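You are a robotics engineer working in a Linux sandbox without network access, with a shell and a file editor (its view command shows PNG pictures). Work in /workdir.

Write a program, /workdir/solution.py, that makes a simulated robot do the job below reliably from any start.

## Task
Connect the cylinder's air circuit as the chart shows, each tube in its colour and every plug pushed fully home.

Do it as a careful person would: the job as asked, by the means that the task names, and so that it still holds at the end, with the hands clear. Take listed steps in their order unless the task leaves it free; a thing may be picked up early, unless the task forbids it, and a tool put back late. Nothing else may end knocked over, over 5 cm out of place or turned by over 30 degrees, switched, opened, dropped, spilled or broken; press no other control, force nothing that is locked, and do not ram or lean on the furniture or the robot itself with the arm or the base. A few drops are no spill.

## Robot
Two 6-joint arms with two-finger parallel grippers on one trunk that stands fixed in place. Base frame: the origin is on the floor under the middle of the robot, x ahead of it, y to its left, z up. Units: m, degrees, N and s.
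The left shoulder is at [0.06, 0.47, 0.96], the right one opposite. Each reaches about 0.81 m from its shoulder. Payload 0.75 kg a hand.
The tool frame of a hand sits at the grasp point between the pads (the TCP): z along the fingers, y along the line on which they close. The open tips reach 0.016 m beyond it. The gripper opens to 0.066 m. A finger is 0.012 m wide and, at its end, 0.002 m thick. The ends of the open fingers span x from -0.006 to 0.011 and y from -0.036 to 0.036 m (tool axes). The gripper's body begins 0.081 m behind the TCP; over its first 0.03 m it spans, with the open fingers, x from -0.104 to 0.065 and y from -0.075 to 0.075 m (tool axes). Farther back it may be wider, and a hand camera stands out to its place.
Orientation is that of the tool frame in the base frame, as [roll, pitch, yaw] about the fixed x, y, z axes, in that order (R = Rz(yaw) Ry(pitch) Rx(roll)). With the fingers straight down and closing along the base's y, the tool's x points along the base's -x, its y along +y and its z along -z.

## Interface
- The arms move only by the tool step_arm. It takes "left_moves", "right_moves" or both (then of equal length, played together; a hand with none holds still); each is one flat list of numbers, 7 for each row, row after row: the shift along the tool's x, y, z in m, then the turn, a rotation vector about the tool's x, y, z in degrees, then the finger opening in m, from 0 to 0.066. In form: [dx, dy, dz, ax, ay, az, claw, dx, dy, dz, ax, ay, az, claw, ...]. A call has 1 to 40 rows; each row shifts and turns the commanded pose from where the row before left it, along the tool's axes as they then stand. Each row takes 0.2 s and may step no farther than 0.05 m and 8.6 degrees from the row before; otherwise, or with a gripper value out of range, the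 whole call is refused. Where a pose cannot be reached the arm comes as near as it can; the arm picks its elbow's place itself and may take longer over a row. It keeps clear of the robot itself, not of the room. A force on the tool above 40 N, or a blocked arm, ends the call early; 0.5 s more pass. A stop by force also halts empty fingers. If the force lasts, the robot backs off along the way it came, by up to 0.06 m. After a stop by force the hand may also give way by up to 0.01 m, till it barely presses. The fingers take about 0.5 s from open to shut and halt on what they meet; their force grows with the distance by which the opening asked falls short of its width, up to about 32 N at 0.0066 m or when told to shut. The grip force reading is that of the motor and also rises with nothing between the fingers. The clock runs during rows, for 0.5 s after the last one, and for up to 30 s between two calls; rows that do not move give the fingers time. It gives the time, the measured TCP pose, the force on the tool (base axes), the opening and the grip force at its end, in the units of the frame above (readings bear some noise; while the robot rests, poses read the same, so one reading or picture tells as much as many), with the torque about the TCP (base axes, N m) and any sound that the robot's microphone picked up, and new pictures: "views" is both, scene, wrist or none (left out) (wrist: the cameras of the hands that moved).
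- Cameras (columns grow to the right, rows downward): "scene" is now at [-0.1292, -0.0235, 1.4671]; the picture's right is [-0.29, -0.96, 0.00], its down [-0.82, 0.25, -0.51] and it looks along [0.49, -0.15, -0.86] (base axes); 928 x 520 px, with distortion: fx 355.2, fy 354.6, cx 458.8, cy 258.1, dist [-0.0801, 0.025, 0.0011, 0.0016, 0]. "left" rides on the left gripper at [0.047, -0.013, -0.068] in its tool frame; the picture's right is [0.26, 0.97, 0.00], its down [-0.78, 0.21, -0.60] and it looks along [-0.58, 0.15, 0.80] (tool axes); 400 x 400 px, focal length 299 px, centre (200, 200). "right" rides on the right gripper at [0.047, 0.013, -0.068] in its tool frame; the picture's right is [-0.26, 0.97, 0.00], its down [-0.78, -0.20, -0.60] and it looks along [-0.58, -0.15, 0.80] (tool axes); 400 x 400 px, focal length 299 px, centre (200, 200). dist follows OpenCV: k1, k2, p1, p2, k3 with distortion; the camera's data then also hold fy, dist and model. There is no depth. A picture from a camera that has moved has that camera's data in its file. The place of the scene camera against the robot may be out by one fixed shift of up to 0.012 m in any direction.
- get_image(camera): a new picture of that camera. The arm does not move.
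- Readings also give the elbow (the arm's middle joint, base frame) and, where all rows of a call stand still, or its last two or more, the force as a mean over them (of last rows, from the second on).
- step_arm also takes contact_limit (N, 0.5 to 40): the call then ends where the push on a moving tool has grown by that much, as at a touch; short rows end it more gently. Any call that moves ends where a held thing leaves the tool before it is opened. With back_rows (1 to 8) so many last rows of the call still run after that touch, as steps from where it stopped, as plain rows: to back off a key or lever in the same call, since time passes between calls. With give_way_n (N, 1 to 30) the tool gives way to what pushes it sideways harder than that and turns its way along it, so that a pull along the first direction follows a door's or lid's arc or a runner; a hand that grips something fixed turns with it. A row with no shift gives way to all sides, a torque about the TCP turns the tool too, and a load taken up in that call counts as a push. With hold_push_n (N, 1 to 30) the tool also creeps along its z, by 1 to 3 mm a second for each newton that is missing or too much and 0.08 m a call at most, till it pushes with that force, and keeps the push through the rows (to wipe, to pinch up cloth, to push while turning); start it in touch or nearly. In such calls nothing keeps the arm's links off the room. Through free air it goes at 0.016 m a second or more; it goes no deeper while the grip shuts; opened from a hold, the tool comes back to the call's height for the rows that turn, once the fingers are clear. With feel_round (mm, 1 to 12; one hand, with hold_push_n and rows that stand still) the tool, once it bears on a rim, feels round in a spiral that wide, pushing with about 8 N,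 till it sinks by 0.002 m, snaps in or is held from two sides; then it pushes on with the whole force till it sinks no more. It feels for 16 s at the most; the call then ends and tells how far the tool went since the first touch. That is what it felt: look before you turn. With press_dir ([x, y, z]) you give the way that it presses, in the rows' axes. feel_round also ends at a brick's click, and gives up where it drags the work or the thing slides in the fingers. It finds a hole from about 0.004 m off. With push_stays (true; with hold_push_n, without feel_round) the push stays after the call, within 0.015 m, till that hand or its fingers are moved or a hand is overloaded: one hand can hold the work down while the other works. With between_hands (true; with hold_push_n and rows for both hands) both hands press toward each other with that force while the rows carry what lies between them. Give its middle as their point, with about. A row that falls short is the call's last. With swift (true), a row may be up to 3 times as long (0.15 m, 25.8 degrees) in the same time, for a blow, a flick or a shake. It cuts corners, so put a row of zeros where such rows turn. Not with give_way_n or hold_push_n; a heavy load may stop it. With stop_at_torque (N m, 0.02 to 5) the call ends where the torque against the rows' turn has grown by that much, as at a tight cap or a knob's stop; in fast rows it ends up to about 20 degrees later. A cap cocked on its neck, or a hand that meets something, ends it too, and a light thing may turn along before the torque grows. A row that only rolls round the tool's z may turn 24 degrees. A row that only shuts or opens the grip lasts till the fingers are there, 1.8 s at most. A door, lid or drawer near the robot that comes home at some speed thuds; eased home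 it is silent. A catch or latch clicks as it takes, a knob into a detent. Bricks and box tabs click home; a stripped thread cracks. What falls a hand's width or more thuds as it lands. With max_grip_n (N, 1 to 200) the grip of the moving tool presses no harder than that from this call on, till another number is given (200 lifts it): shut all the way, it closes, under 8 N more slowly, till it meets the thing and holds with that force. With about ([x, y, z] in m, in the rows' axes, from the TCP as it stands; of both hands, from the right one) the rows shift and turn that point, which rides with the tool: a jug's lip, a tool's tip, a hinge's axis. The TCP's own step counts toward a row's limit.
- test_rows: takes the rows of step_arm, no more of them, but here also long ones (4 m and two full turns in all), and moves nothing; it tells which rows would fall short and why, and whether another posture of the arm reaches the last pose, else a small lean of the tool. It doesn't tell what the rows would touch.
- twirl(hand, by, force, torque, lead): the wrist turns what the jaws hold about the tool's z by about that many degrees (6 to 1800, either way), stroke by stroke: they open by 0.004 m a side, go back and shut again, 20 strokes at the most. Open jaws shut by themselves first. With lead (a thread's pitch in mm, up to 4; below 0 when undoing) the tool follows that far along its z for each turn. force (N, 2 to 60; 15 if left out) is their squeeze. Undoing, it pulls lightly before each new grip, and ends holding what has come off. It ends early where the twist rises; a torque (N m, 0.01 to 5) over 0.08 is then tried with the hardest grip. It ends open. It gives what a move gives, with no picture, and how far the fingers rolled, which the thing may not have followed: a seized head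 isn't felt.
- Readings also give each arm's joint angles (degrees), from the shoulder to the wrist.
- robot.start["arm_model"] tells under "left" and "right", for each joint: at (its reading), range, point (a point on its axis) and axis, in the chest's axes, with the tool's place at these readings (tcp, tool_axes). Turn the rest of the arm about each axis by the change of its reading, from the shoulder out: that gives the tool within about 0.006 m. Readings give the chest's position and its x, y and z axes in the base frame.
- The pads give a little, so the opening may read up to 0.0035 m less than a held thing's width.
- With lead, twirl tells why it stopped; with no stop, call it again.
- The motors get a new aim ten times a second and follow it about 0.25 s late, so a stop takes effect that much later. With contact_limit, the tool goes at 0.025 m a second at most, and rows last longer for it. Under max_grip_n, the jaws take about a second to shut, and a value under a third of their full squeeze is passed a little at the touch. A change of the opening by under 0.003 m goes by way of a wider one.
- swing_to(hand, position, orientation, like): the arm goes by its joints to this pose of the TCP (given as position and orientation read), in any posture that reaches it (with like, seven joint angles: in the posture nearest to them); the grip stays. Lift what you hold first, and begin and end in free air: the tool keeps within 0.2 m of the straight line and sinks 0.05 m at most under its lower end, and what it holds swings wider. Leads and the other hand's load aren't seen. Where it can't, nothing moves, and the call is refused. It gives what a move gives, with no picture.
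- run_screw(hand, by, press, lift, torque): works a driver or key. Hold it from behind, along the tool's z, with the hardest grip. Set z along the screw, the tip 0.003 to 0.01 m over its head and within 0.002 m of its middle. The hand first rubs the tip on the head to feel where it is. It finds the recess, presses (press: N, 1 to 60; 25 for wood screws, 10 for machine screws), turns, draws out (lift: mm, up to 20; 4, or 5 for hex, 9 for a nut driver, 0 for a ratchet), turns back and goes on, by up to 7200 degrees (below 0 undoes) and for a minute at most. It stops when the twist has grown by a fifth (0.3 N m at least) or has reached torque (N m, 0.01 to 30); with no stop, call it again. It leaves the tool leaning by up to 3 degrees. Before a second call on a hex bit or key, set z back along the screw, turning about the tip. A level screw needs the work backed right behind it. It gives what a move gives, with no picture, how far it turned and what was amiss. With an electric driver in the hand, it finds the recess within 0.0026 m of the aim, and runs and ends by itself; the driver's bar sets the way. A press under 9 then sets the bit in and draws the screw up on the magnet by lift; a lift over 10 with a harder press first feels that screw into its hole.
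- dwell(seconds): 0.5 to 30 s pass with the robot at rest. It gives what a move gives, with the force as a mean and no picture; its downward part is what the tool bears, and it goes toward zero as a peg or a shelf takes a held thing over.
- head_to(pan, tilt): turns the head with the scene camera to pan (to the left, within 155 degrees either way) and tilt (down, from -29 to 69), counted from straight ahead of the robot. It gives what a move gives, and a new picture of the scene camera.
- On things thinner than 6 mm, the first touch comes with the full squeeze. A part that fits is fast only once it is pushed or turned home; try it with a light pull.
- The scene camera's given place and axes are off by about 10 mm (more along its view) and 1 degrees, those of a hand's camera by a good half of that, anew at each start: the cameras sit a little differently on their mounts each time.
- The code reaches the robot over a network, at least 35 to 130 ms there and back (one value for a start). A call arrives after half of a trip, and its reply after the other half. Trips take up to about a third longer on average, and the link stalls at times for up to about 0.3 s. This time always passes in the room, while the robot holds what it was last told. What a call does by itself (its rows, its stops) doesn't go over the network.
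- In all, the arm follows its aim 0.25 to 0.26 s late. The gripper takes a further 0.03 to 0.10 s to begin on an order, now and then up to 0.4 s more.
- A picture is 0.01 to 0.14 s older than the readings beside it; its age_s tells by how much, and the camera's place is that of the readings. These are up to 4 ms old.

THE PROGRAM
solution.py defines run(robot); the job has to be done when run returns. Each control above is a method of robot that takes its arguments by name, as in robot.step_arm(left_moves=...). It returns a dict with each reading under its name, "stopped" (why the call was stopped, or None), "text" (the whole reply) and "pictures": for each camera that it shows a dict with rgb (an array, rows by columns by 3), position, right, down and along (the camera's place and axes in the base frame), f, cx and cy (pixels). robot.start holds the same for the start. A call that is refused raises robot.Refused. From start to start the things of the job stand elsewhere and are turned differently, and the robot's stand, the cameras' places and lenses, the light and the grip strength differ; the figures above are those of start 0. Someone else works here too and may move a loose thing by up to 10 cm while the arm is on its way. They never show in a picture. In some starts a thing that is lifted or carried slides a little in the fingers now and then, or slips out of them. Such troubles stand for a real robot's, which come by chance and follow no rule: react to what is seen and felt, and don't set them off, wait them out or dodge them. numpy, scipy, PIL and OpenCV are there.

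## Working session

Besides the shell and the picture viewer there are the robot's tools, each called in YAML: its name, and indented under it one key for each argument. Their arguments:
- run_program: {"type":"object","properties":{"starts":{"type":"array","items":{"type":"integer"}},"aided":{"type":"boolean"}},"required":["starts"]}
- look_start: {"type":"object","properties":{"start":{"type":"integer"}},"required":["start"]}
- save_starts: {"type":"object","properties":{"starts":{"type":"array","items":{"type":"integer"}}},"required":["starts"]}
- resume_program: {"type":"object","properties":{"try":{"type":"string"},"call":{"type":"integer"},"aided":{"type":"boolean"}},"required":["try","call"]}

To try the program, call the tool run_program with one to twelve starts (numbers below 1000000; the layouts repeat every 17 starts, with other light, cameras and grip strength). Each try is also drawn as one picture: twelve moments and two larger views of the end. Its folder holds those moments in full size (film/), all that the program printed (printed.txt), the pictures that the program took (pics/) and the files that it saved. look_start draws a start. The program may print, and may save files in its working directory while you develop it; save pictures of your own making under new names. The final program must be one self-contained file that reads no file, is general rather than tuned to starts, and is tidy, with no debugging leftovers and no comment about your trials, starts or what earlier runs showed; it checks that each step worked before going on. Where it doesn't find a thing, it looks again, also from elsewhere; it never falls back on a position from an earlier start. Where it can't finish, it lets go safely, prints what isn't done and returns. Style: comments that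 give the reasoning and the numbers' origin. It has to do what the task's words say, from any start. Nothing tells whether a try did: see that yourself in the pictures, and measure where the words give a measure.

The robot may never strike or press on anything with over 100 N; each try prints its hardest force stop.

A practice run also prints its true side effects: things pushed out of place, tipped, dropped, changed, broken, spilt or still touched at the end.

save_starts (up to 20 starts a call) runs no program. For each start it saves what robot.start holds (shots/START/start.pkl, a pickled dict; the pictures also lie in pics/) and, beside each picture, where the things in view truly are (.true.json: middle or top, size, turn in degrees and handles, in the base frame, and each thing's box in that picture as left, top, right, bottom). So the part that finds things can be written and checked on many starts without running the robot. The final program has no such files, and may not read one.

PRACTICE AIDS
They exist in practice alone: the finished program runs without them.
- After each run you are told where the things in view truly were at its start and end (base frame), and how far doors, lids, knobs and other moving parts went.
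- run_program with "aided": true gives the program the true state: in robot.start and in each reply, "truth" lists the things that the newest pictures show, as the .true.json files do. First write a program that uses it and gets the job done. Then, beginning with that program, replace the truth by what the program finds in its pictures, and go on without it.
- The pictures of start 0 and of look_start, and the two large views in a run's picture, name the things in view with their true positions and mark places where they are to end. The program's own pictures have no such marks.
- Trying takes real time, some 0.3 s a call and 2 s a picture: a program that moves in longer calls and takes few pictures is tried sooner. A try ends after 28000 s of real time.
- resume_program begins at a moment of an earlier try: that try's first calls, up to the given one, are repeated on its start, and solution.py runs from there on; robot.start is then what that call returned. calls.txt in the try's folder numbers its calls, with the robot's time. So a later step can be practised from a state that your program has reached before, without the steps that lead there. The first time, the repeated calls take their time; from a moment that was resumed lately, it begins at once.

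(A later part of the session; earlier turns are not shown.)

View /tmp/m0.png

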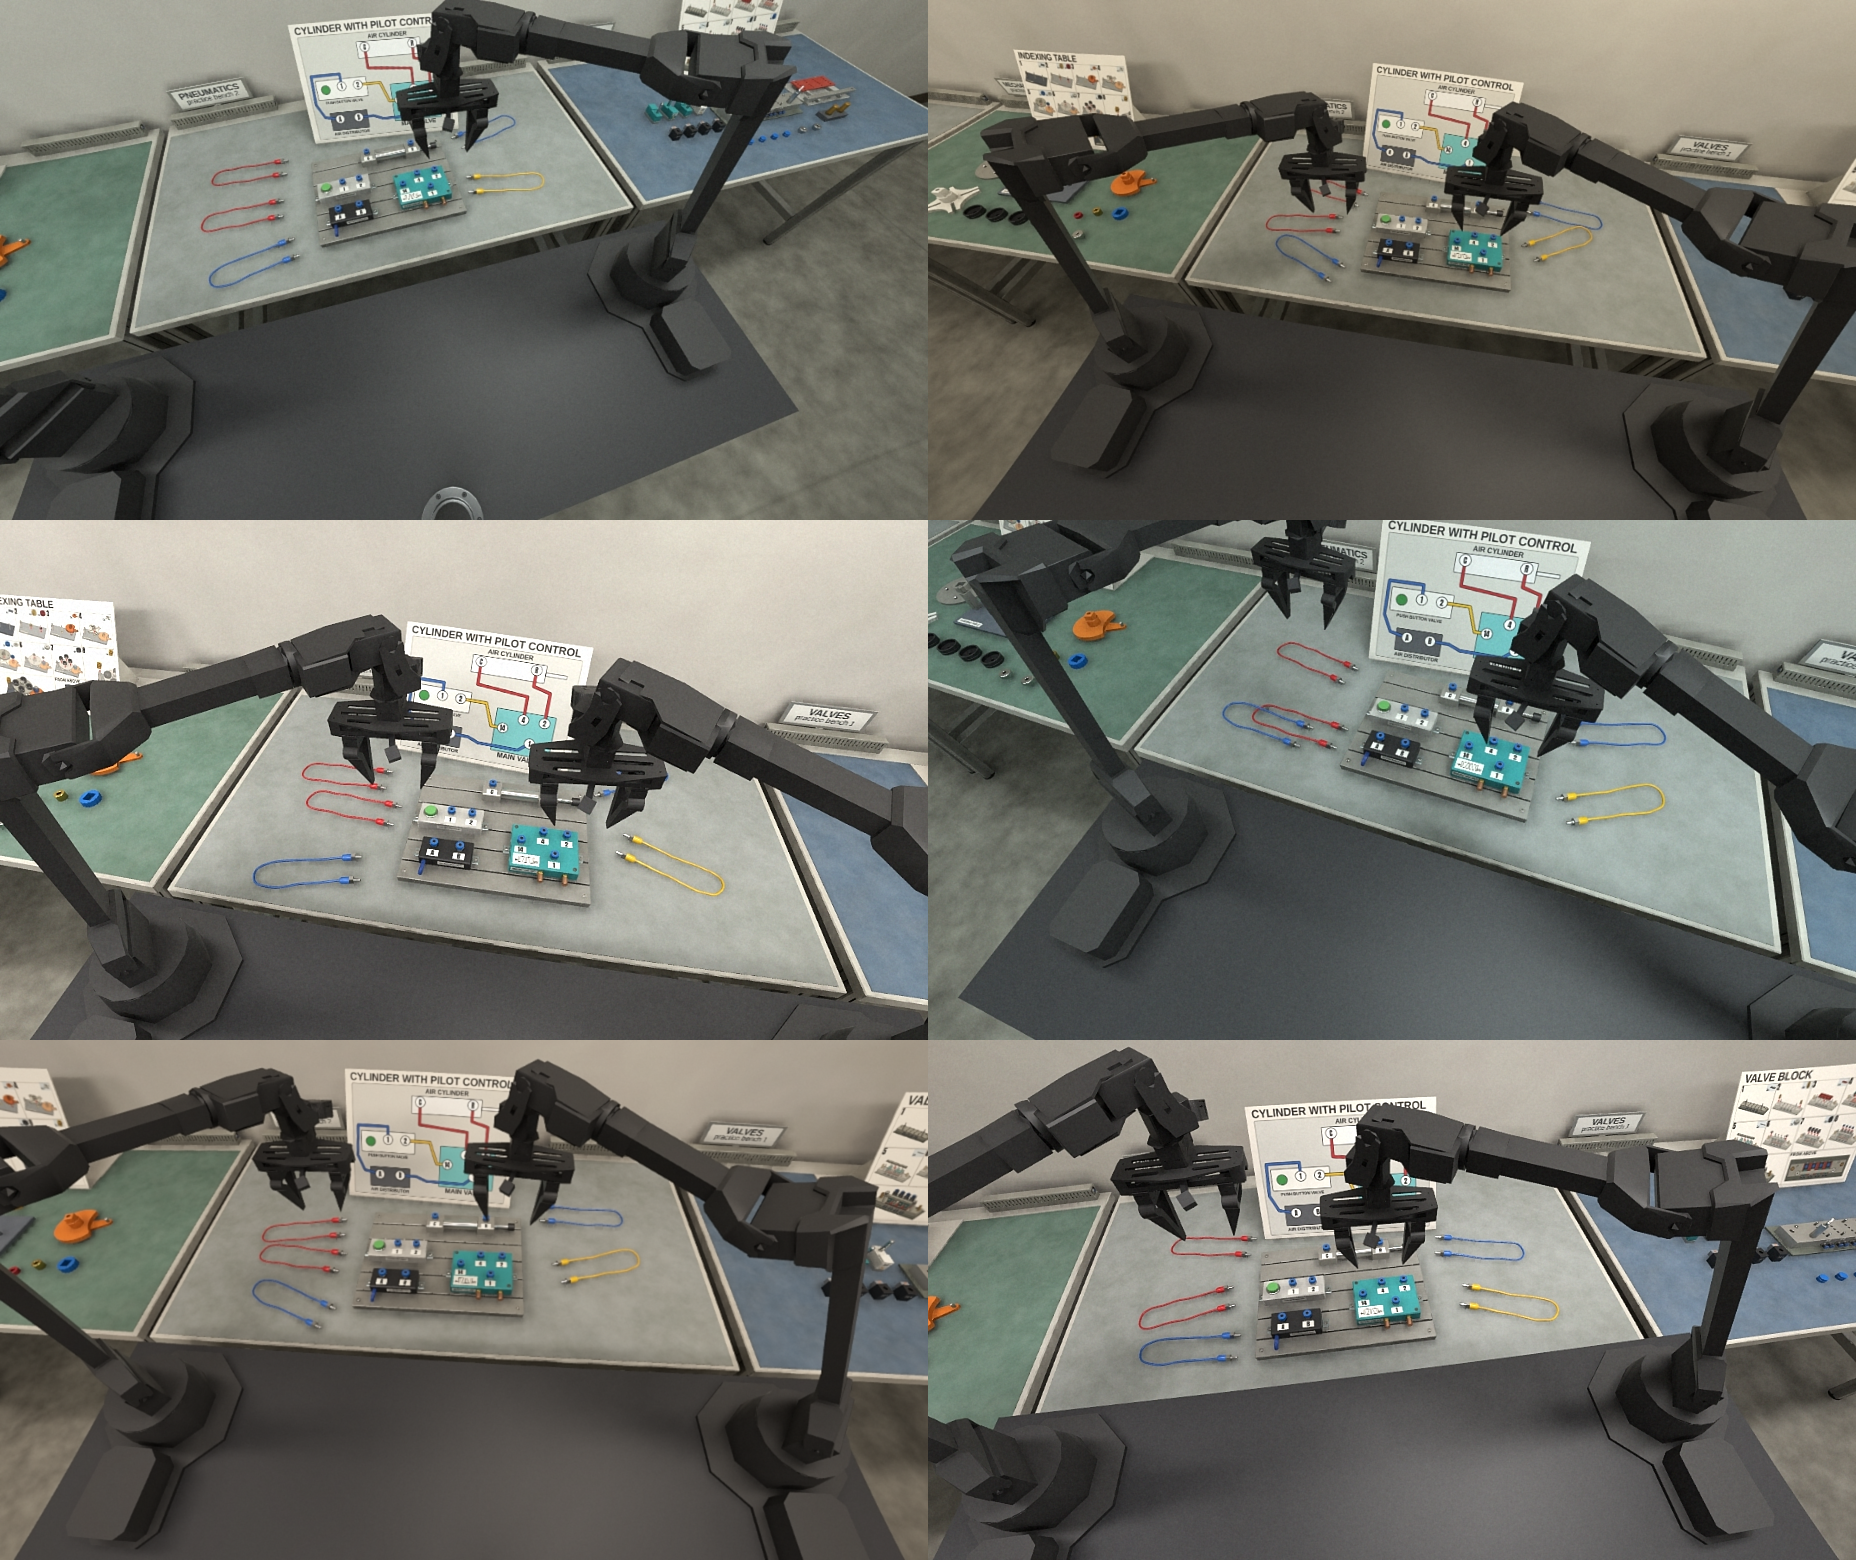

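View /tmp/m1.png

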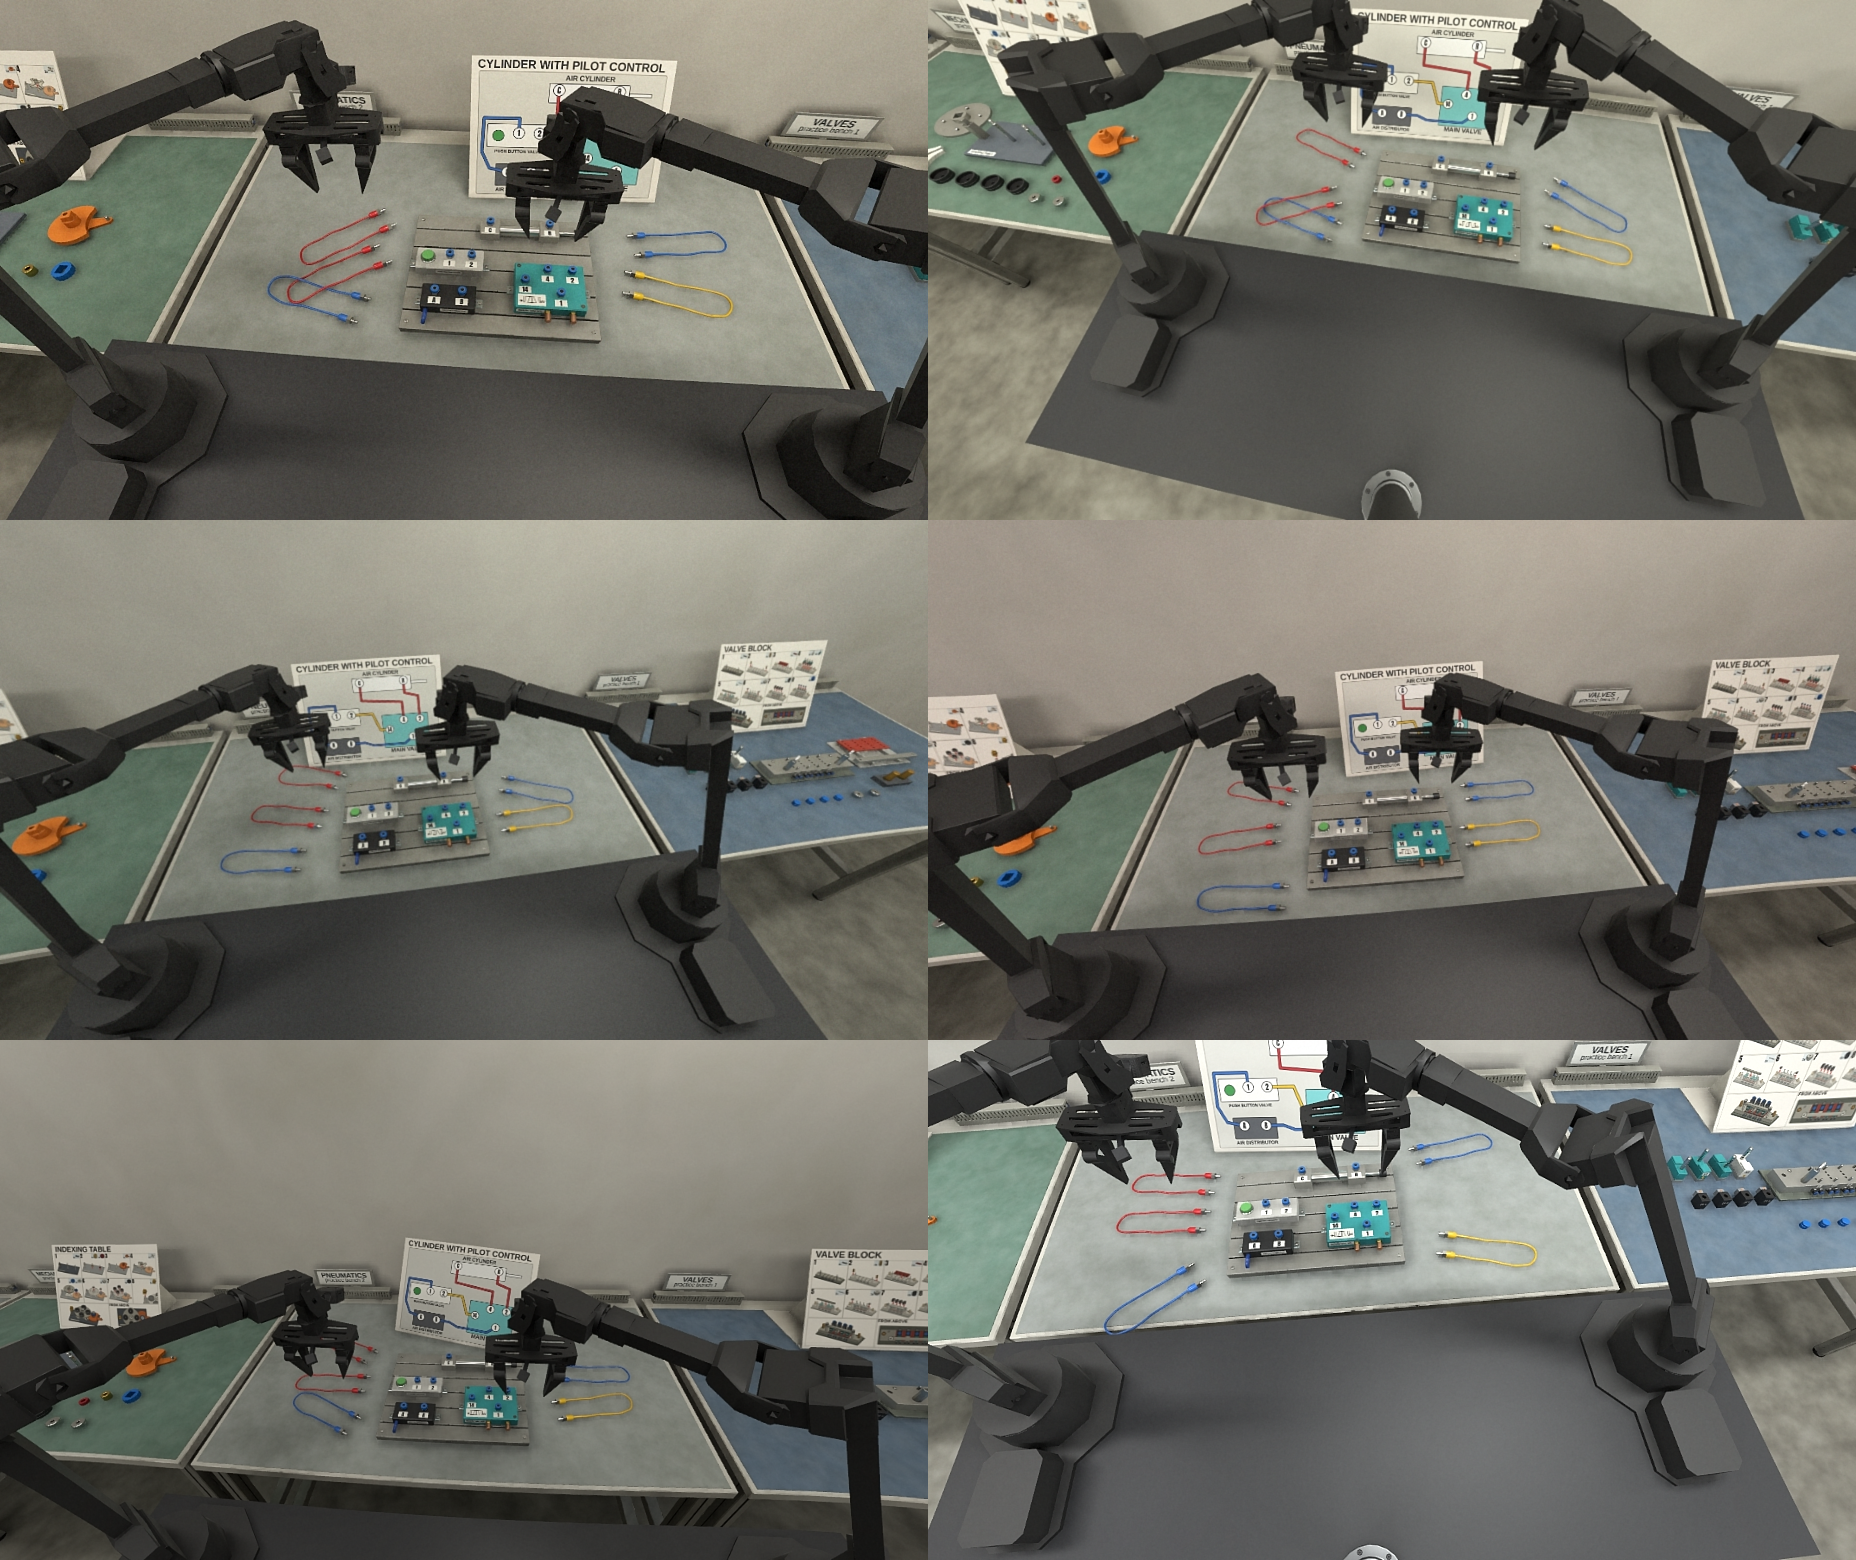

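View /tmp/m2.png

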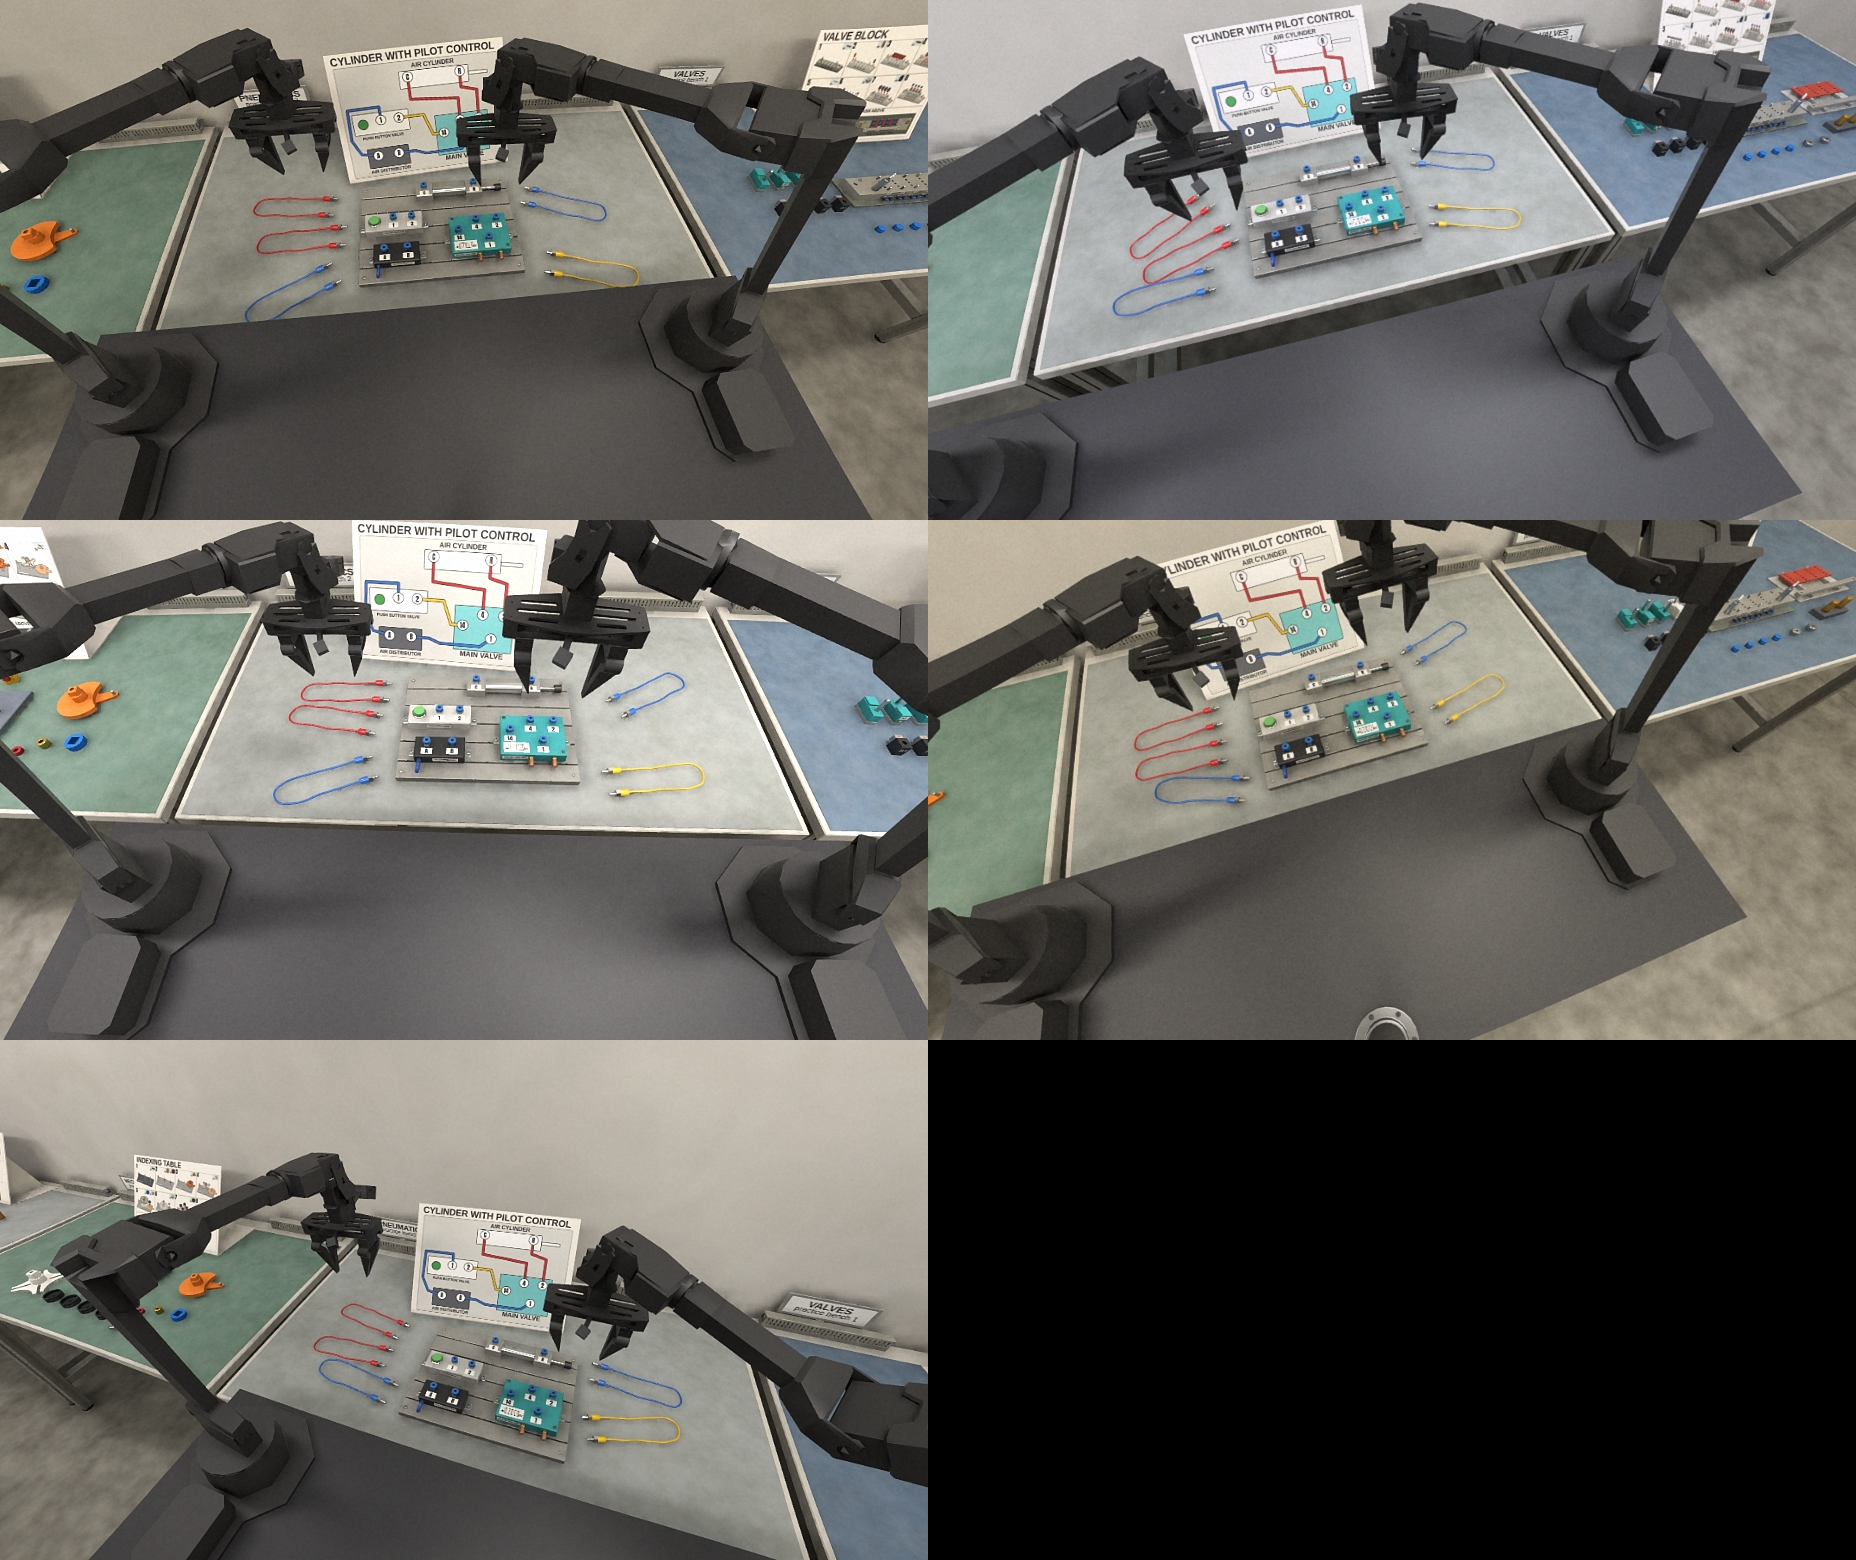

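```bash
cd /workdir; python3 -c "
import json,pickle
names=set()
for s in range(17):
    d=pickle.load(open(f'shots/{s}/start.pkl','rb'))
    print(s,d['left_position'],d['right_position'],d['head pan, tilt'],d['pictures']['scene']['position'],d['pictures']['scene']['f'],d['pictures']['left']['f'],d['pictures']['right']['f'],d['chest position'], d['arm_model']['left']['point'][1])
    T={}
    for c in ['scene','left','right']:
        for t in json.load(open(f'shots/{s}/pics/000_{c}.true.json'))['things']:
            names.add(t['name'])
            if 'plug' in t['name']:
                T[(t['name'][:3],tuple(t['centre'][:2]))]=t['yaw']
    print('   ',' '.join(f'{k[0]}{k[1]}{v:.0f}' for k,v in sorted(T.items())))
print(names)
"
```

```text
0 [0.3118, 0.7294, 0.9719] [0.322, -0.1479, 1.0294] [-16.8, 59.3] [-0.1292 -0.0235  1.4671] 355.2 299.0 299.0 [-0.0, 0.0001, 0.9599] [0.06, 0.47, 0.0]
    blu(0.369, 0.221)9 blu(0.421, 0.229)9 blu(0.611, -0.284)18 blu(0.66, -0.268)18 red(0.503, 0.252)-4 red(0.555, 0.249)-4 red(0.65, 0.238)-6 red(0.701, 0.232)-6 yel(0.44, -0.253)-10 yel(0.491, -0.263)-10
1 [0.3691, 0.1965, 0.9735] [0.3413, -0.0915, 0.9977] [10.2, 52.7] [-0.1175  0.0161  1.4771] 360.8 299.0 299.0 [-0.0001, -0.0001, 0.96] [0.06, 0.47, 0.0]
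    blu(0.346, 0.229)-26 blu(0.392, 0.206)-26 blu(0.656, -0.283)-9 blu(0.707, -0.291)-9 red(0.497, 0.249)6 red(0.549, 0.255)6 red(0.605, 0.22)-17 red(0.655, 0.204)-17 yel(0.494, -0.289)32 yel(0.538, -0.262)32
2 [0.3113, 0.1695, 1.0507] [0.2781, -0.082, 1.0513] [9.9, 44.4] [-0.1074  0.0174  1.4909] 456.0 299.0 299.0 [0.0, 0.0, 0.96] [0.06, 0.47, 0.0]
    blu(0.313, 0.287)14 blu(0.364, 0.299)14 blu(0.621, -0.2)26 blu(0.667, -0.177)26 red(0.459, 0.258)-6 red(0.51, 0.252)-6 red(0.557, 0.299)-1 red(0.609, 0.299)-1 yel(0.455, -0.236)-22 yel(0.504, -0.256)-22
3 [0.4171, 0.3636, 1.0203] [0.29, 0.0049, 1.0011] [20.4, 55.7] [-0.1257  0.0301  1.4724] 456.5 299.0 299.0 [0.0, -0.0001, 0.9601] [0.06, 0.47, 0.0]
    blu(0.353, 0.415)-5 blu(0.405, 0.41)-5 blu(0.548, -0.128)20 blu(0.597, -0.111)20 red(0.373, 0.344)-4 red(0.425, 0.341)-4 red(0.551, 0.4)-13 red(0.602, 0.388)-13 yel(0.362, -0.147)29 yel(0.407, -0.121)29
4 [0.3843, 0.2648, 0.9966] [0.3501, -0.054, 1.017] [3.7, 53.9] [-0.118   0.0058  1.4752] 404.7 299.0 299.0 [0.0001, 0.0001, 0.96] [0.06, 0.47, 0.0]
    blu(0.284, 0.323)-23 blu(0.332, 0.303)-23 blu(0.614, -0.177)-1 blu(0.666, -0.178)-1 red(0.429, 0.321)-8 red(0.481, 0.314)-8 red(0.537, 0.332)8 red(0.588, 0.339)8 yel(0.431, -0.214)18 yel(0.48, -0.197)18
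5 [0.3064, 0.1774, 1.0823] [0.2844, -0.0538, 1.0083] [-6.7, 54.0] [-0.1186 -0.0104  1.4749] 405.9 299.0 299.0 [0.0002, -0.0001, 0.9599] [0.06, 0.47, 0.0]
    blu(0.291, 0.257)-4 blu(0.343, 0.254)-4 blu(0.504, -0.222)-13 blu(0.554, -0.234)-13 red(0.417, 0.272)10 red(0.469, 0.28)10 red(0.568, 0.247)-11 red(0.619, 0.237)-11 yel(0.35, -0.245)-20 yel(0.398, -0.263)-20
6 [0.3589, 0.2151, 1.033] [0.3405, -0.0956, 0.9765] [3.3, 51.1] [-0.1141  0.0053  1.4796] 456.4 299.0 299.0 [-0.0001, -0.0, 0.96] [0.06, 0.47, 0.0]
    blu(0.295, 0.247)-15 blu(0.346, 0.233)-11 blu(0.488, -0.321)8 blu(0.54, -0.313)8 red(0.427, 0.206)29 red(0.466, 0.238)31 red(0.526, 0.213)36 red(0.567, 0.244)36 yel(0.387, -0.283)-12 yel(0.438, -0.294)-12
7 [0.3743, 0.187, 1.0208] [0.3365, -0.1097, 1.0462] [9.0, 61.5] [-0.1301  0.0121  1.464 ] 368.4 299.0 299.0 [0.0002, 0.0, 0.9599] [0.06, 0.47, 0.0]
    blu(0.272, 0.236)-13 blu(0.322, 0.222)-18 blu(0.494, -0.291)-29 blu(0.539, -0.316)-29 red(0.369, 0.236)21 red(0.415, 0.261)28 red(0.502, 0.23)-24 red(0.55, 0.21)-24 yel(0.339, -0.282)-7 yel(0.391, -0.288)-7
8 [0.4249, 0.2248, 0.9749] [0.3437, -0.085, 0.989] [-7.4, 48.1] [-0.1111 -0.0126  1.4845] 337.0 299.0 299.0 [-0.0, -0.0002, 0.9601] [0.06, 0.47, 0.0]
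    blu(0.303, 0.312)-6 blu(0.355, 0.307)-6 blu(0.474, -0.245)-22 blu(0.522, -0.264)-22 red(0.425, 0.275)-14 red(0.475, 0.263)-14 red(0.555, 0.242)-24 red(0.603, 0.221)-24 yel(0.346, -0.222)2 yel(0.398, -0.22)2
9 [0.3259, 0.1389, 1.0303] [0.3932, -0.142, 0.9742] [-4.9, 45.6] [-0.1076 -0.0086  1.4888] 350.9 299.0 299.0 [-0.0001, -0.0, 0.96] [0.06, 0.47, 0.0]
    blu(0.243, 0.213)-3 blu(0.295, 0.21)-3 blu(0.515, -0.287)2 blu(0.567, -0.286)2 red(0.417, 0.244)6 red(0.469, 0.249)6 red(0.543, 0.228)-18 red(0.592, 0.212)-18 yel(0.369, -0.253)2 yel(0.421, -0.251)2
10 [0.3678, 0.3053, 0.9925] [0.3454, -0.0769, 0.9903] [2.5, 36.3] [-0.0979  0.0048  1.5058] 361.5 299.0 299.0 [0.0001, -0.0001, 0.96] [0.06, 0.47, 0.0]
    blu(0.394, 0.341)-25 blu(0.441, 0.319)-25 blu(0.582, -0.216)1 blu(0.634, -0.215)1 red(0.521, 0.332)0 red(0.573, 0.332)0 red(0.632, 0.356)-26 red(0.678, 0.333)-26 yel(0.457, -0.204)11 yel(0.508, -0.195)11
11 [0.3465, 0.2865, 1.0185] [0.3532, -0.0263, 0.9949] [-4.6, 61.4] [-0.1292 -0.0063  1.4642] 428.3 299.0 299.0 [0.0, 0.0003, 0.9599] [0.06, 0.47, 0.0]
    blu(0.317, 0.31)33 blu(0.361, 0.339)33 blu(0.615, -0.187)14 blu(0.665, -0.175)14 red(0.458, 0.328)-6 red(0.51, 0.323)-6 red(0.567, 0.321)-9 red(0.619, 0.312)-9 yel(0.345, -0.195)-13 yel(0.396, -0.207)-13
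12 [0.3695, 0.1972, 1.0217] [0.3292, -0.1302, 0.9971] [-6.6, 57.3] [-0.1233 -0.0096  1.4699] 390.2 299.0 299.0 [0.0001, -0.0001, 0.9599] [0.06, 0.47, 0.0]
    blu(0.292, 0.206)27 blu(0.339, 0.229)27 blu(0.472, -0.257)-22 blu(0.52, -0.276)-22 red(0.395, 0.203)0 red(0.447, 0.203)0 red(0.488, 0.236)-8 red(0.54, 0.229)-8 yel(0.271, -0.271)-17 yel(0.32, -0.287)-17
13 [0.3381, 0.1045, 1.0204] [0.3675, -0.2003, 1.0193] [-15.4, 55.1] [-0.1226 -0.0233  1.4734] 421.2 299.0 299.0 [0.0001, -0.0002, 0.9599] [0.06, 0.47, 0.0]
    blu(0.377, 0.199)2 blu(0.428, 0.201)5 blu(0.609, -0.326)-21 blu(0.658, -0.345)-21 red(0.485, 0.141)16 red(0.534, 0.158)19 red(0.602, 0.187)34 red(0.645, 0.216)34 yel(0.413, -0.308)-18 yel(0.463, -0.324)-18
14 [0.3879, 0.2271, 0.9892] [0.2705, -0.1055, 1.0744] [1.9, 57.4] [-0.1229  0.0029  1.4698] 427.0 299.0 299.0 [-0.0, -0.0, 0.9599] [0.06, 0.47, 0.0]
    blu(0.332, 0.202)21 blu(0.38, 0.221)21 blu(0.517, -0.339)31 blu(0.561, -0.312)31 red(0.448, 0.225)-10 red(0.499, 0.216)-10 red(0.544, 0.208)0 red(0.596, 0.208)0 yel(0.312, -0.284)8 yel(0.363, -0.276)8
15 [0.3355, 0.1129, 0.9921] [0.314, -0.1637, 1.0611] [-19.5, 62.8] [-0.1355 -0.0253  1.4623] 373.9 299.0 299.0 [-0.0001, -0.0002, 0.9599] [0.06, 0.47, 0.0]
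    blu(0.28, 0.169)-19 blu(0.329, 0.152)-19 blu(0.525, -0.333)23 blu(0.573, -0.313)23 red(0.387, 0.194)-5 red(0.439, 0.189)-5 red(0.49, 0.194)3 red(0.542, 0.196)3 yel(0.328, -0.334)17 yel(0.378, -0.319)17
16 [0.39, 0.4191, 1.0409] [0.3523, -0.0346, 1.0098] [18.0, 41.5] [-0.1079  0.0322  1.4961] 384.0 299.0 299.0 [-0.0001, 0.0, 0.96] [0.06, 0.47, 0.0]
    blu(0.299, 0.357)-8 blu(0.35, 0.35)-8 blu(0.505, -0.109)-5 blu(0.557, -0.114)-5 red(0.39, 0.404)2 red(0.442, 0.406)2 red(0.487, 0.412)-12 red(0.538, 0.402)-12 yel(0.353, -0.117)17 yel(0.403, -0.102)17
{'red tube plug', 'blue tube plug', 'red air tube', 'hand wheel', 'yellow air tube', 'circuit chart', 'yellow tube plug', 'blue air tube'}
```

```bash
mkdir -p /workdir/dev; cd /workdir; cat > dev/base0.py <<'EOF'
import numpy as np, cv2, pickle, time, os
from scipy.spatial.transform import Rotation as Rot
def rpy(o): return Rot.from_euler('xyz', o, degrees=True).as_matrix()
def pose(r, h): return np.array(r[h+'_position']), rpy(r[h+'_orientation'])
def rows_to(p, R, p1, R1, gap, step=0.03, turn=6.0):
    rv = Rot.from_matrix(R.T @ R1).as_rotvec()
    n = int(max(1, np.ceil(np.linalg.norm(p1-p)/step), np.ceil(np.degrees(np.linalg.norm(rv))/turn)))
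    out = []
    for i in range(n):
        Ri = R @ Rot.from_rotvec(rv*i/n).as_matrix()
        out.append([*(Ri.T @ (p1-p)/n), *np.degrees(rv/n), gap])
    return out
def Rz(a): return Rot.from_euler('z', a, degrees=True).as_matrix()
def Ry(a): return Rot.from_euler('y', a, degrees=True).as_matrix()
def Rx(a): return Rot.from_euler('x', a, degrees=True).as_matrix()
DOWN = np.diag([-1., 1, -1])
LOG=[]
class Arm:
    def __init__(s, robot, h):
        s.robot, s.h = robot, h
        s.p, s.R = pose(robot.start, h); s.gap = 0.066
    def go(s, p, R, gap=None, views=None, step=0.03, turn=6.0, tag='', **kw):
        if gap is not None: s.gap = gap
        p = np.array(p, float)
        rows = rows_to(s.p, s.R, p, R, s.gap, step, turn)
        while rows:
            part, rows = rows[:40], rows[40:]
            a = {s.h+'_moves': [float(x) for r in part for x in r]}
            if views and not rows: a['views'] = views
            t=time.time()
            r = s.robot.step_arm(**a, **kw)
        s.p, s.R = p, R
        mp, mR = pose(r, s.h)
        print(tag, s.h, 'cmd', p.round(4), 'err mm', ((mp-p)*1000).round(1), 'rot', np.degrees(Rot.from_matrix(mR@R.T).as_rotvec()).round(1), 'F', r[s.h+'_force'], 'gap', r[s.h+'_finger_gap'], r['stopped'], 't', r['t'], 'real %.1f'%(time.time()-t), r[s.h+'_joint angles'])
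        LOG.append((tag,p,R,r))
        return r
EOF
cat dev/base0.py > solution.py; cat >> solution.py <<'EOF'
def run(robot):
    print(os.getcwd(), os.path.exists('/workdir/dev/base0.py'))
    L, R = Arm(robot,'left'), Arm(robot,'right')
    L.go([0.3,0.55,1.05], DOWN); R.go([0.3,-0.55,1.05], DOWN)
    r = robot.head_to(pan=0, tilt=48); LOG.append(('head',None,None,r)); print(r['text'])
    # camera straight down
    C = DOWN @ Ry(35)
    for p in ([0.52,-0.05,0.98],[0.52,-0.05,0.88],[0.52,0.06,0.88],[0.62,-0.05,0.88],[0.46,-0.27,0.85],[0.46,-0.27,0.79]):
        r=R.go(p, C, views='wrist')
    print(r['text'])
    R.go([0.46,-0.27,0.9], DOWN)
    for p in ([0.45,-0.06,0.87],[0.45,0.07,0.87],[0.58,-0.05,0.87],[0.65,0.0,0.95]):
        r=R.go(p, DOWN, views='wrist')
    R.go([0.46,-0.27,0.9], DOWN)
    r=R.go([0.465,-0.26,0.78], DOWN, views='wrist')
    r=R.go([0.465,-0.26,0.78], DOWN, gap=0.0)
    r=R.go([0.465,-0.26,0.78], DOWN, gap=0.0, views='both')
    r=R.go([0.465,-0.26,0.9], DOWN, gap=0.066)
    pickle.dump(LOG, open('log.pkl','wb'))
EOF
```

```text
(no output)
```

run_program:
  starts: [0]
  aided: true

```text
start 0: the program ran to its end; ended at 34 s after 19 calls; force stops 0; side effects: none; picture: runs/002_start0/film.png
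truly, at the start (base frame, m): blue air tube middle [0.377, 0.332, 0.743]; blue tube plug middle [0.369, 0.221, 0.746], turned 9.0 degrees; blue tube plug middle [0.421, 0.229, 0.746], turned 9.0 degrees; blue air tube middle [0.67, -0.38, 0.743]; blue tube plug middle [0.611, -0.284, 0.746], turned 18.0 degrees; blue tube plug middle [0.66, -0.268, 0.746], turned 18.0 degrees; yellow air tube middle [0.446, -0.365, 0.743]; yellow tube plug middle [0.44, -0.253, 0.746], turned -10.0 degrees; yellow tube plug middle [0.491, -0.263, 0.746], turned -10.0 degrees; red air tube middle [0.687, 0.343, 0.743]; red tube plug middle [0.65, 0.238, 0.746], turned -6.0 degrees; red tube plug middle [0.701, 0.232, 0.746], turned -6.0 degrees; red air tube middle [0.535, 0.359, 0.743]; red tube plug middle [0.503, 0.252, 0.746], turned -4.0 degrees; red tube plug middle [0.555, 0.249, 0.746], turned -4.0 degrees; hand wheel middle [0.46, 0.885, 0.747], turned -90.0 degrees
truly, at the end (base frame, m): blue air tube middle [0.377, 0.332, 0.743]; blue tube plug middle [0.369, 0.221, 0.746], turned 9.0 degrees; blue tube plug middle [0.421, 0.229, 0.746], turned 9.0 degrees; blue air tube middle [0.67, -0.38, 0.743]; blue tube plug middle [0.611, -0.284, 0.746], turned 18.0 degrees; blue tube plug middle [0.66, -0.268, 0.746], turned 18.0 degrees; yellow air tube middle [0.446, -0.365, 0.743]; yellow tube plug middle [0.44, -0.253, 0.746], turned -10.0 degrees; yellow tube plug middle [0.491, -0.263, 0.746], turned -10.0 degrees; red air tube middle [0.687, 0.343, 0.743]; red tube plug middle [0.65, 0.238, 0.746], turned -6.0 degrees; red tube plug middle [0.701, 0.232, 0.746], turned -6.0 degrees; red air tube middle [0.535, 0.359, 0.743]; red tube plug middle [0.503, 0.252,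 0.746], turned -4.0 degrees; red tube plug middle [0.555, 0.249, 0.746], turned -4.0 degrees
ation: [179.8, -0.3, 179.8]
left_force: [1.6, 0.3, -0.1]
left_moment: [0.0, -0.04, -0.04]
left_finger_gap: 0.0659
left_grip_force: 0.1
left_joint angles: [-18.4, -19.6, 0.0, 112.3, -0.3, 87.6, -18.7]
left_elbow: [0.017, 0.456, 1.263]
right_position: [0.3337, -0.3772, 0.7876]
right_orientation: [179.3, -25.5, -179.5]
right_force: [-3.1, -0.9, 1.6]
right_moment: [-0.05, 0.07, 0.01]
right_finger_gap: 0.0659
right_grip_force: 0.0
right_joint angles: [14.2, 26.0, 0.0, 115.7, 7.3, 63.2, 9.1]
right_elbow: [0.2402, -0.4239, 1.203]
right joints allow a turn about the tool's z of: [160.0, -180.0]
chest position: [-0.0, 0.0001, 0.9599]
chest axes: [[1.0, 0.0, 0.0], [0.0, 1.0, 0.0], [0.0, 0.0, 1.0]]
head pan, tilt: [0.0, 48.0]
 right cmd [ 0.46 -0.27  0.9 ] err mm [-141.2 -109.2   -6.8] rot [ 0.5 -8.8 -0.5] F [3.2, 0.4, -1.3] gap 0.0659 None t 19.0 real 0.8 [21.3, -10.9, 0.0, 136.7, -3.8, 46.0, 24.2]
 right cmd [ 0.45 -0.06  0.87] err mm [-137.3 -113.    -5.2] rot [ 0.6 -9.9 -0.2] F [-2.6, -3.6, -0.8] gap 0.0659 None t 21.1 real 1.7 [53.5, 13.0, 0.0, 113.3, -10.3, 47.8, 60.2]
 right cmd [0.45 0.07 0.87] err mm [-134.3 -113.3   -4.6] rot [  0.2 -10.1   0. ] F [-2.9, -5.3, -0.1] gap 0.0659 None t 22.7 real 0.9 [62.6, 31.2, 0.0, 83.1, -10.0, 61.2, 67.1]
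 right cmd [ 0.58 -0.05  0.87] err mm [-144.2 -110.9   -0.5] rot [-1.  -8.4  0.1] F [0.6, 0.8, -1.7] gap 0.0659 None t 24.5 real 1.0 [42.0, 28.5, 0.0, 86.7, -7.3, 59.4, 45.2]
 right cmd [0.65 0.   0.95] err mm [-156.3 -110.5   26.2] rot [ 0.4 -9.7  0. ] F [-5.5, -4.7, -1.9] gap 0.0659 None t 25.9 real 1.0 [41.9, 39.7, 0.0, 46.3, -6.2, 86.5, 41.7]
 right cmd [ 0.46 -0.27  0.9 ] err mm [-141.7 -106.1   -9.9] rot [ 0.4 -9.1  0.1] F [3.6, 1.9, -0.6] gap 0.0659 None t 28.9 real 1.0 [22.2, -10.6, 0.0, 137.1, -4.2, 45.0, 24.8]
 right cmd [ 0.465 -0.26   0.78 ] err mm [-123.4 -108.7   -1.2] rot [ 0.7 -9.6 -0.2] F [-2.1, -2.0, 1.7] gap 0.0659 None t 30.6 real 0.9 [21.7, 12.8, 0.0, 138.7, -8.6, 19.6, 29.8]
 right cmd [ 0.465 -0.26   0.78 ] err mm [-122.5 -106.5   -2.5] rot [ 0.9 -9.8  0.2] F [-3.3, -1.1, 1.2] gap 0.0 None t 31.8 real 0.7 [22.0, 13.1, 0.0, 138.6, -8.7, 19.1, 29.7]
 right cmd [ 0.465 -0.26   0.78 ] err mm [-122.3 -106.3   -2.4] rot [ 0.9 -9.8  0.2] F [-3.2, -1.0, 1.2] gap 0.0 None t 32.6 real 1.2 [22.0, 13.2, 0.0, 138.6, -8.6, 19.1, 29.7]
 right cmd [ 0.465 -0.26   0.9  ] err mm [-143.7 -110.2  -13.9] rot [ 0.2 -8.9 -0.1] F [-0.9, -1.1, -2.0] gap 0.0659 None t 34.1 real 0.6 [23.3, -8.8, 0.0, 136.2, -4.8, 44.5, 26.5]
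```

```bash
cd /workdir; ls -R runs | head -70; head -c 3500 runs/002_start0/printed.txt; cat runs/002_start0/calls.txt | cut -c1-200
```

```text
runs:
002_start0

runs/002_start0:
calls.txt
film
film.png
log.pkl
pics
printed.txt
solution.py

runs/002_start0/film:
00_0s.png
01_5s.png
02_5s.png
03_7s.png
04_13s.png
05_19s.png
06_19s.png
07_25s.png
08_31s.png
09_33s.png
10_33s.png
11_34s.png

runs/002_start0/pics:
000_left.json
000_left.png
000_right.json
000_right.png
000_scene.json
000_scene.png
004_scene.json
004_scene.png
005_right.json
005_right.png
006_right.json
006_right.png
007_right.json
007_right.png
009_right.json
009_right.png
010_right.json
010_right.png
011_right.json
011_right.png
014_right.json
014_right.png
015_right.json
015_right.png
016_right.json
016_right.png
018_right.json
018_right.png
020_right.json
020_right.png
023_right.json
023_right.png
023_scene.json
023_scene.png
/workdir/runs/002_start0 True
 left cmd [0.3  0.55 1.05] err mm [ 2.3  3.  -1.5] rot [ 0.1  0.2 -0. ] F [3.0, 0.7, 1.5] gap 0.0659 None t 2.0 real 0.8 [-18.8, -19.3, 0.0, 112.0, -0.2, 87.4, -18.9]
 right cmd [ 0.3  -0.55  1.05] err mm [-0.8  0.7 -3.6] rot [ 0.6 -0.2  0.2] F [-2.1, 0.5, -2.7] gap 0.0659 None t 5.4 real 1.2 [-18.9, -20.1, 0.0, 113.2, 0.7, 87.0, -19.1]
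t: 6.7
left_position: [0.3015, 0.5518, 1.0488]
left_orientation: [179.8, -0.3, 179.8]
left_force: [2.4, 0.7, 1.1]
left_moment: [0.01, -0.08, 0.02]
left_finger_gap: 0.0659
left_grip_force: 0.1
left_joint angles: [-18.5, -19.5, 0.0, 112.2, -0.3, 87.5, -18.8]
left_elbow: [0.0182, 0.4557, 1.2629]
right_position: [0.2992, -0.5507, 1.047]
right_orientation: [179.0, 0.2, -179.8]
right_force: [-3.3, 1.6, -2.5]
right_moment: [-0.07, -0.1, -0.06]
right_finger_gap: 0.0659
right_grip_force: 0.0
right_joint angles: [-19.4, -20.0, 0.0, 113.0, 1.0, 87.2, -19.6]
right_elbow: [0.016, -0.455, 1.2622]
chest position: [-0.0, 0.0001, 0.9599]
chest axes: [[1.0, 0.0, 0.0], [0.0, 1.0, 0.0], [0.0, 0.0, 1.0]]
head pan, tilt: [0.0, 48.0]
 right cmd [ 0.52 -0.05  0.98] err mm [ -60.8 -138.2   18.9] rot [ 0.2 -9.7 -0.3] F [-7.7, -4.5, -1.0] gap 0.0659 None t 10.1 real 1.6 [30.1, 50.6, 0.0, 24.8, 15.6, 125.6, 37.0]
 right cmd [ 0.52 -0.05  0.88] err mm [ -43.8 -134.6   26.2] rot [  0.5 -10.   -0. ] F [2.5, 1.7, 1.7] gap 0.0659 None t 11.5 real 0.8 [29.5, 53.1, 0.0, 38.0, 13.4, 110.4, 31.7]
 right cmd [0.52 0.06 0.88] err mm [ -42.3 -212.2   23.2] rot [  0.4 -10.2  -0.2] F [-0.1, 0.6, 0.5] gap 0.0659 None t 12.6 real 0.7 [32.2, 65.8, 0.0, 13.5, 15.7, 120.9, 38.0]
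 right cmd [ 0.62 -0.05  0.88] err mm [-139.1 -107.8   23.6] rot [  0.5 -10.2  -0.1] F [-1.6, -1.0, 0.3] gap 0.0659 None t 13.4 real 1.1 [31.6, 66.0, 0.0, 13.1, 15.5, 121.3, 37.2]
 right cmd [ 0.46 -0.27  0.85] err mm [-135.2 -105.3  -11.3] rot [ 0.4 -8.6 -0. ] F [4.0, 1.1, -1.2] gap 0.0659 None t 16.2 real 1.5 [14.8, 18.3, 0.0, 115.9, 7.2, 71.6, 10.8]
 right cmd [ 0.46 -0.27  0.79] err mm [-126.3 -107.2   -2.4] rot [ 0.6 -9.5  0.1] F [-3.1, -0.9, 1.6] gap 0.0659 None t 17.2 real 0.7 [14.2, 26.0, 0.0, 115.7, 7.3, 63.2, 9.1]
t: 17.2
left_position: [0.3005, 0.5511, 1.0488]
left_orientation: [179.8, -0.3, 179.8]
left_force: [1.6, 0.3, -0.1]
left_moment: [0.0, -0.04, -0.04]
left_finger_gap: 0.0659
left_grip_force: 0.1
left_joint angles: [-18.4, -19.6, 0.0, 112.3, -0.3, 87.6, -18.7]
left_elbow: [0.017, 0.456, 1.263]
right_position: [0.3337, -0.3772, 0.7876]
right_orientation: [179.3, -25.5, -179.5]
right_force: [-3.1, -0.9, 1.6]
right_moment: [-0.05, 0.07, 0.01]
right_finger_gap: 0.0659
right_grip_force: 0.0
right_joint angles: [14.2, 26.0, 0.0, 115.7, 7.3, 63.2, 9.1]
right_elbow: [0.2402, -0.4239, 1.203]
right joints allow a turn about the tool's z of: [160.0, -180.0]
chest position: [-0.0, 0.0001, 0.9599]
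chest axes: [[1.0, 0.0, 0.0], [0.0, 1.0, 0.0], [0.0, 0.0, 1.0]]
head pan, tilt: [0.0, 48.0]
 right cmd [ 0.46 -0.27  0.9 ] err mm [-141.2 -109.2   -6.8] rot [ 0.5 -8.8 -0.5] F [3.2, 0.4, -1.3] gap 0.0659 None t 19.0 real 0.8 [21.3, -10.9, 0.0, 136.7, -3.8, 46.0, 24.2]
 right cmd [ 0.45 -0.06  0.87] err mm [-137.3 -113.    -5.2] rot [ 0.6 -9.9 -0.2] F [-2.6, -3.6, -0.8] gap 0.0659 None t 21.1 real 1.7 [53.5, 13.0, 0.0, 113.3, -10.3, 47.8, 60.2]
 right cmd [0.45 0.07 0.87] err mm [-134.3 -113.3   -4.6] rot [  0.2 -10.1   0. ] F [-2.9, -5.3, -0.1] gap 0.0659 None t 22.7 real 0.9 [62.6, 31.2, 0.0, 83.1, -10.0, 61.2, 67.1]
 right cmd [ 0.58 -0.05  0.87]1 2.0 s step_arm
2 5.4 s step_arm
3 6.7 s head_to
4 10.1 s step_arm
5 11.5 s step_arm
6 12.6 s step_arm
7 13.4 s step_arm
8 16.2 s step_arm
9 17.2 s step_arm
10 19.0 s step_arm
11 21.1 s step_arm
12 22.7 s step_arm
13 24.5 s step_arm
14 25.9 s step_arm
15 28.9 s step_arm
16 30.6 s step_arm
17 31.8 s step_arm
18 32.6 s step_arm
19 34.1 s step_arm
```

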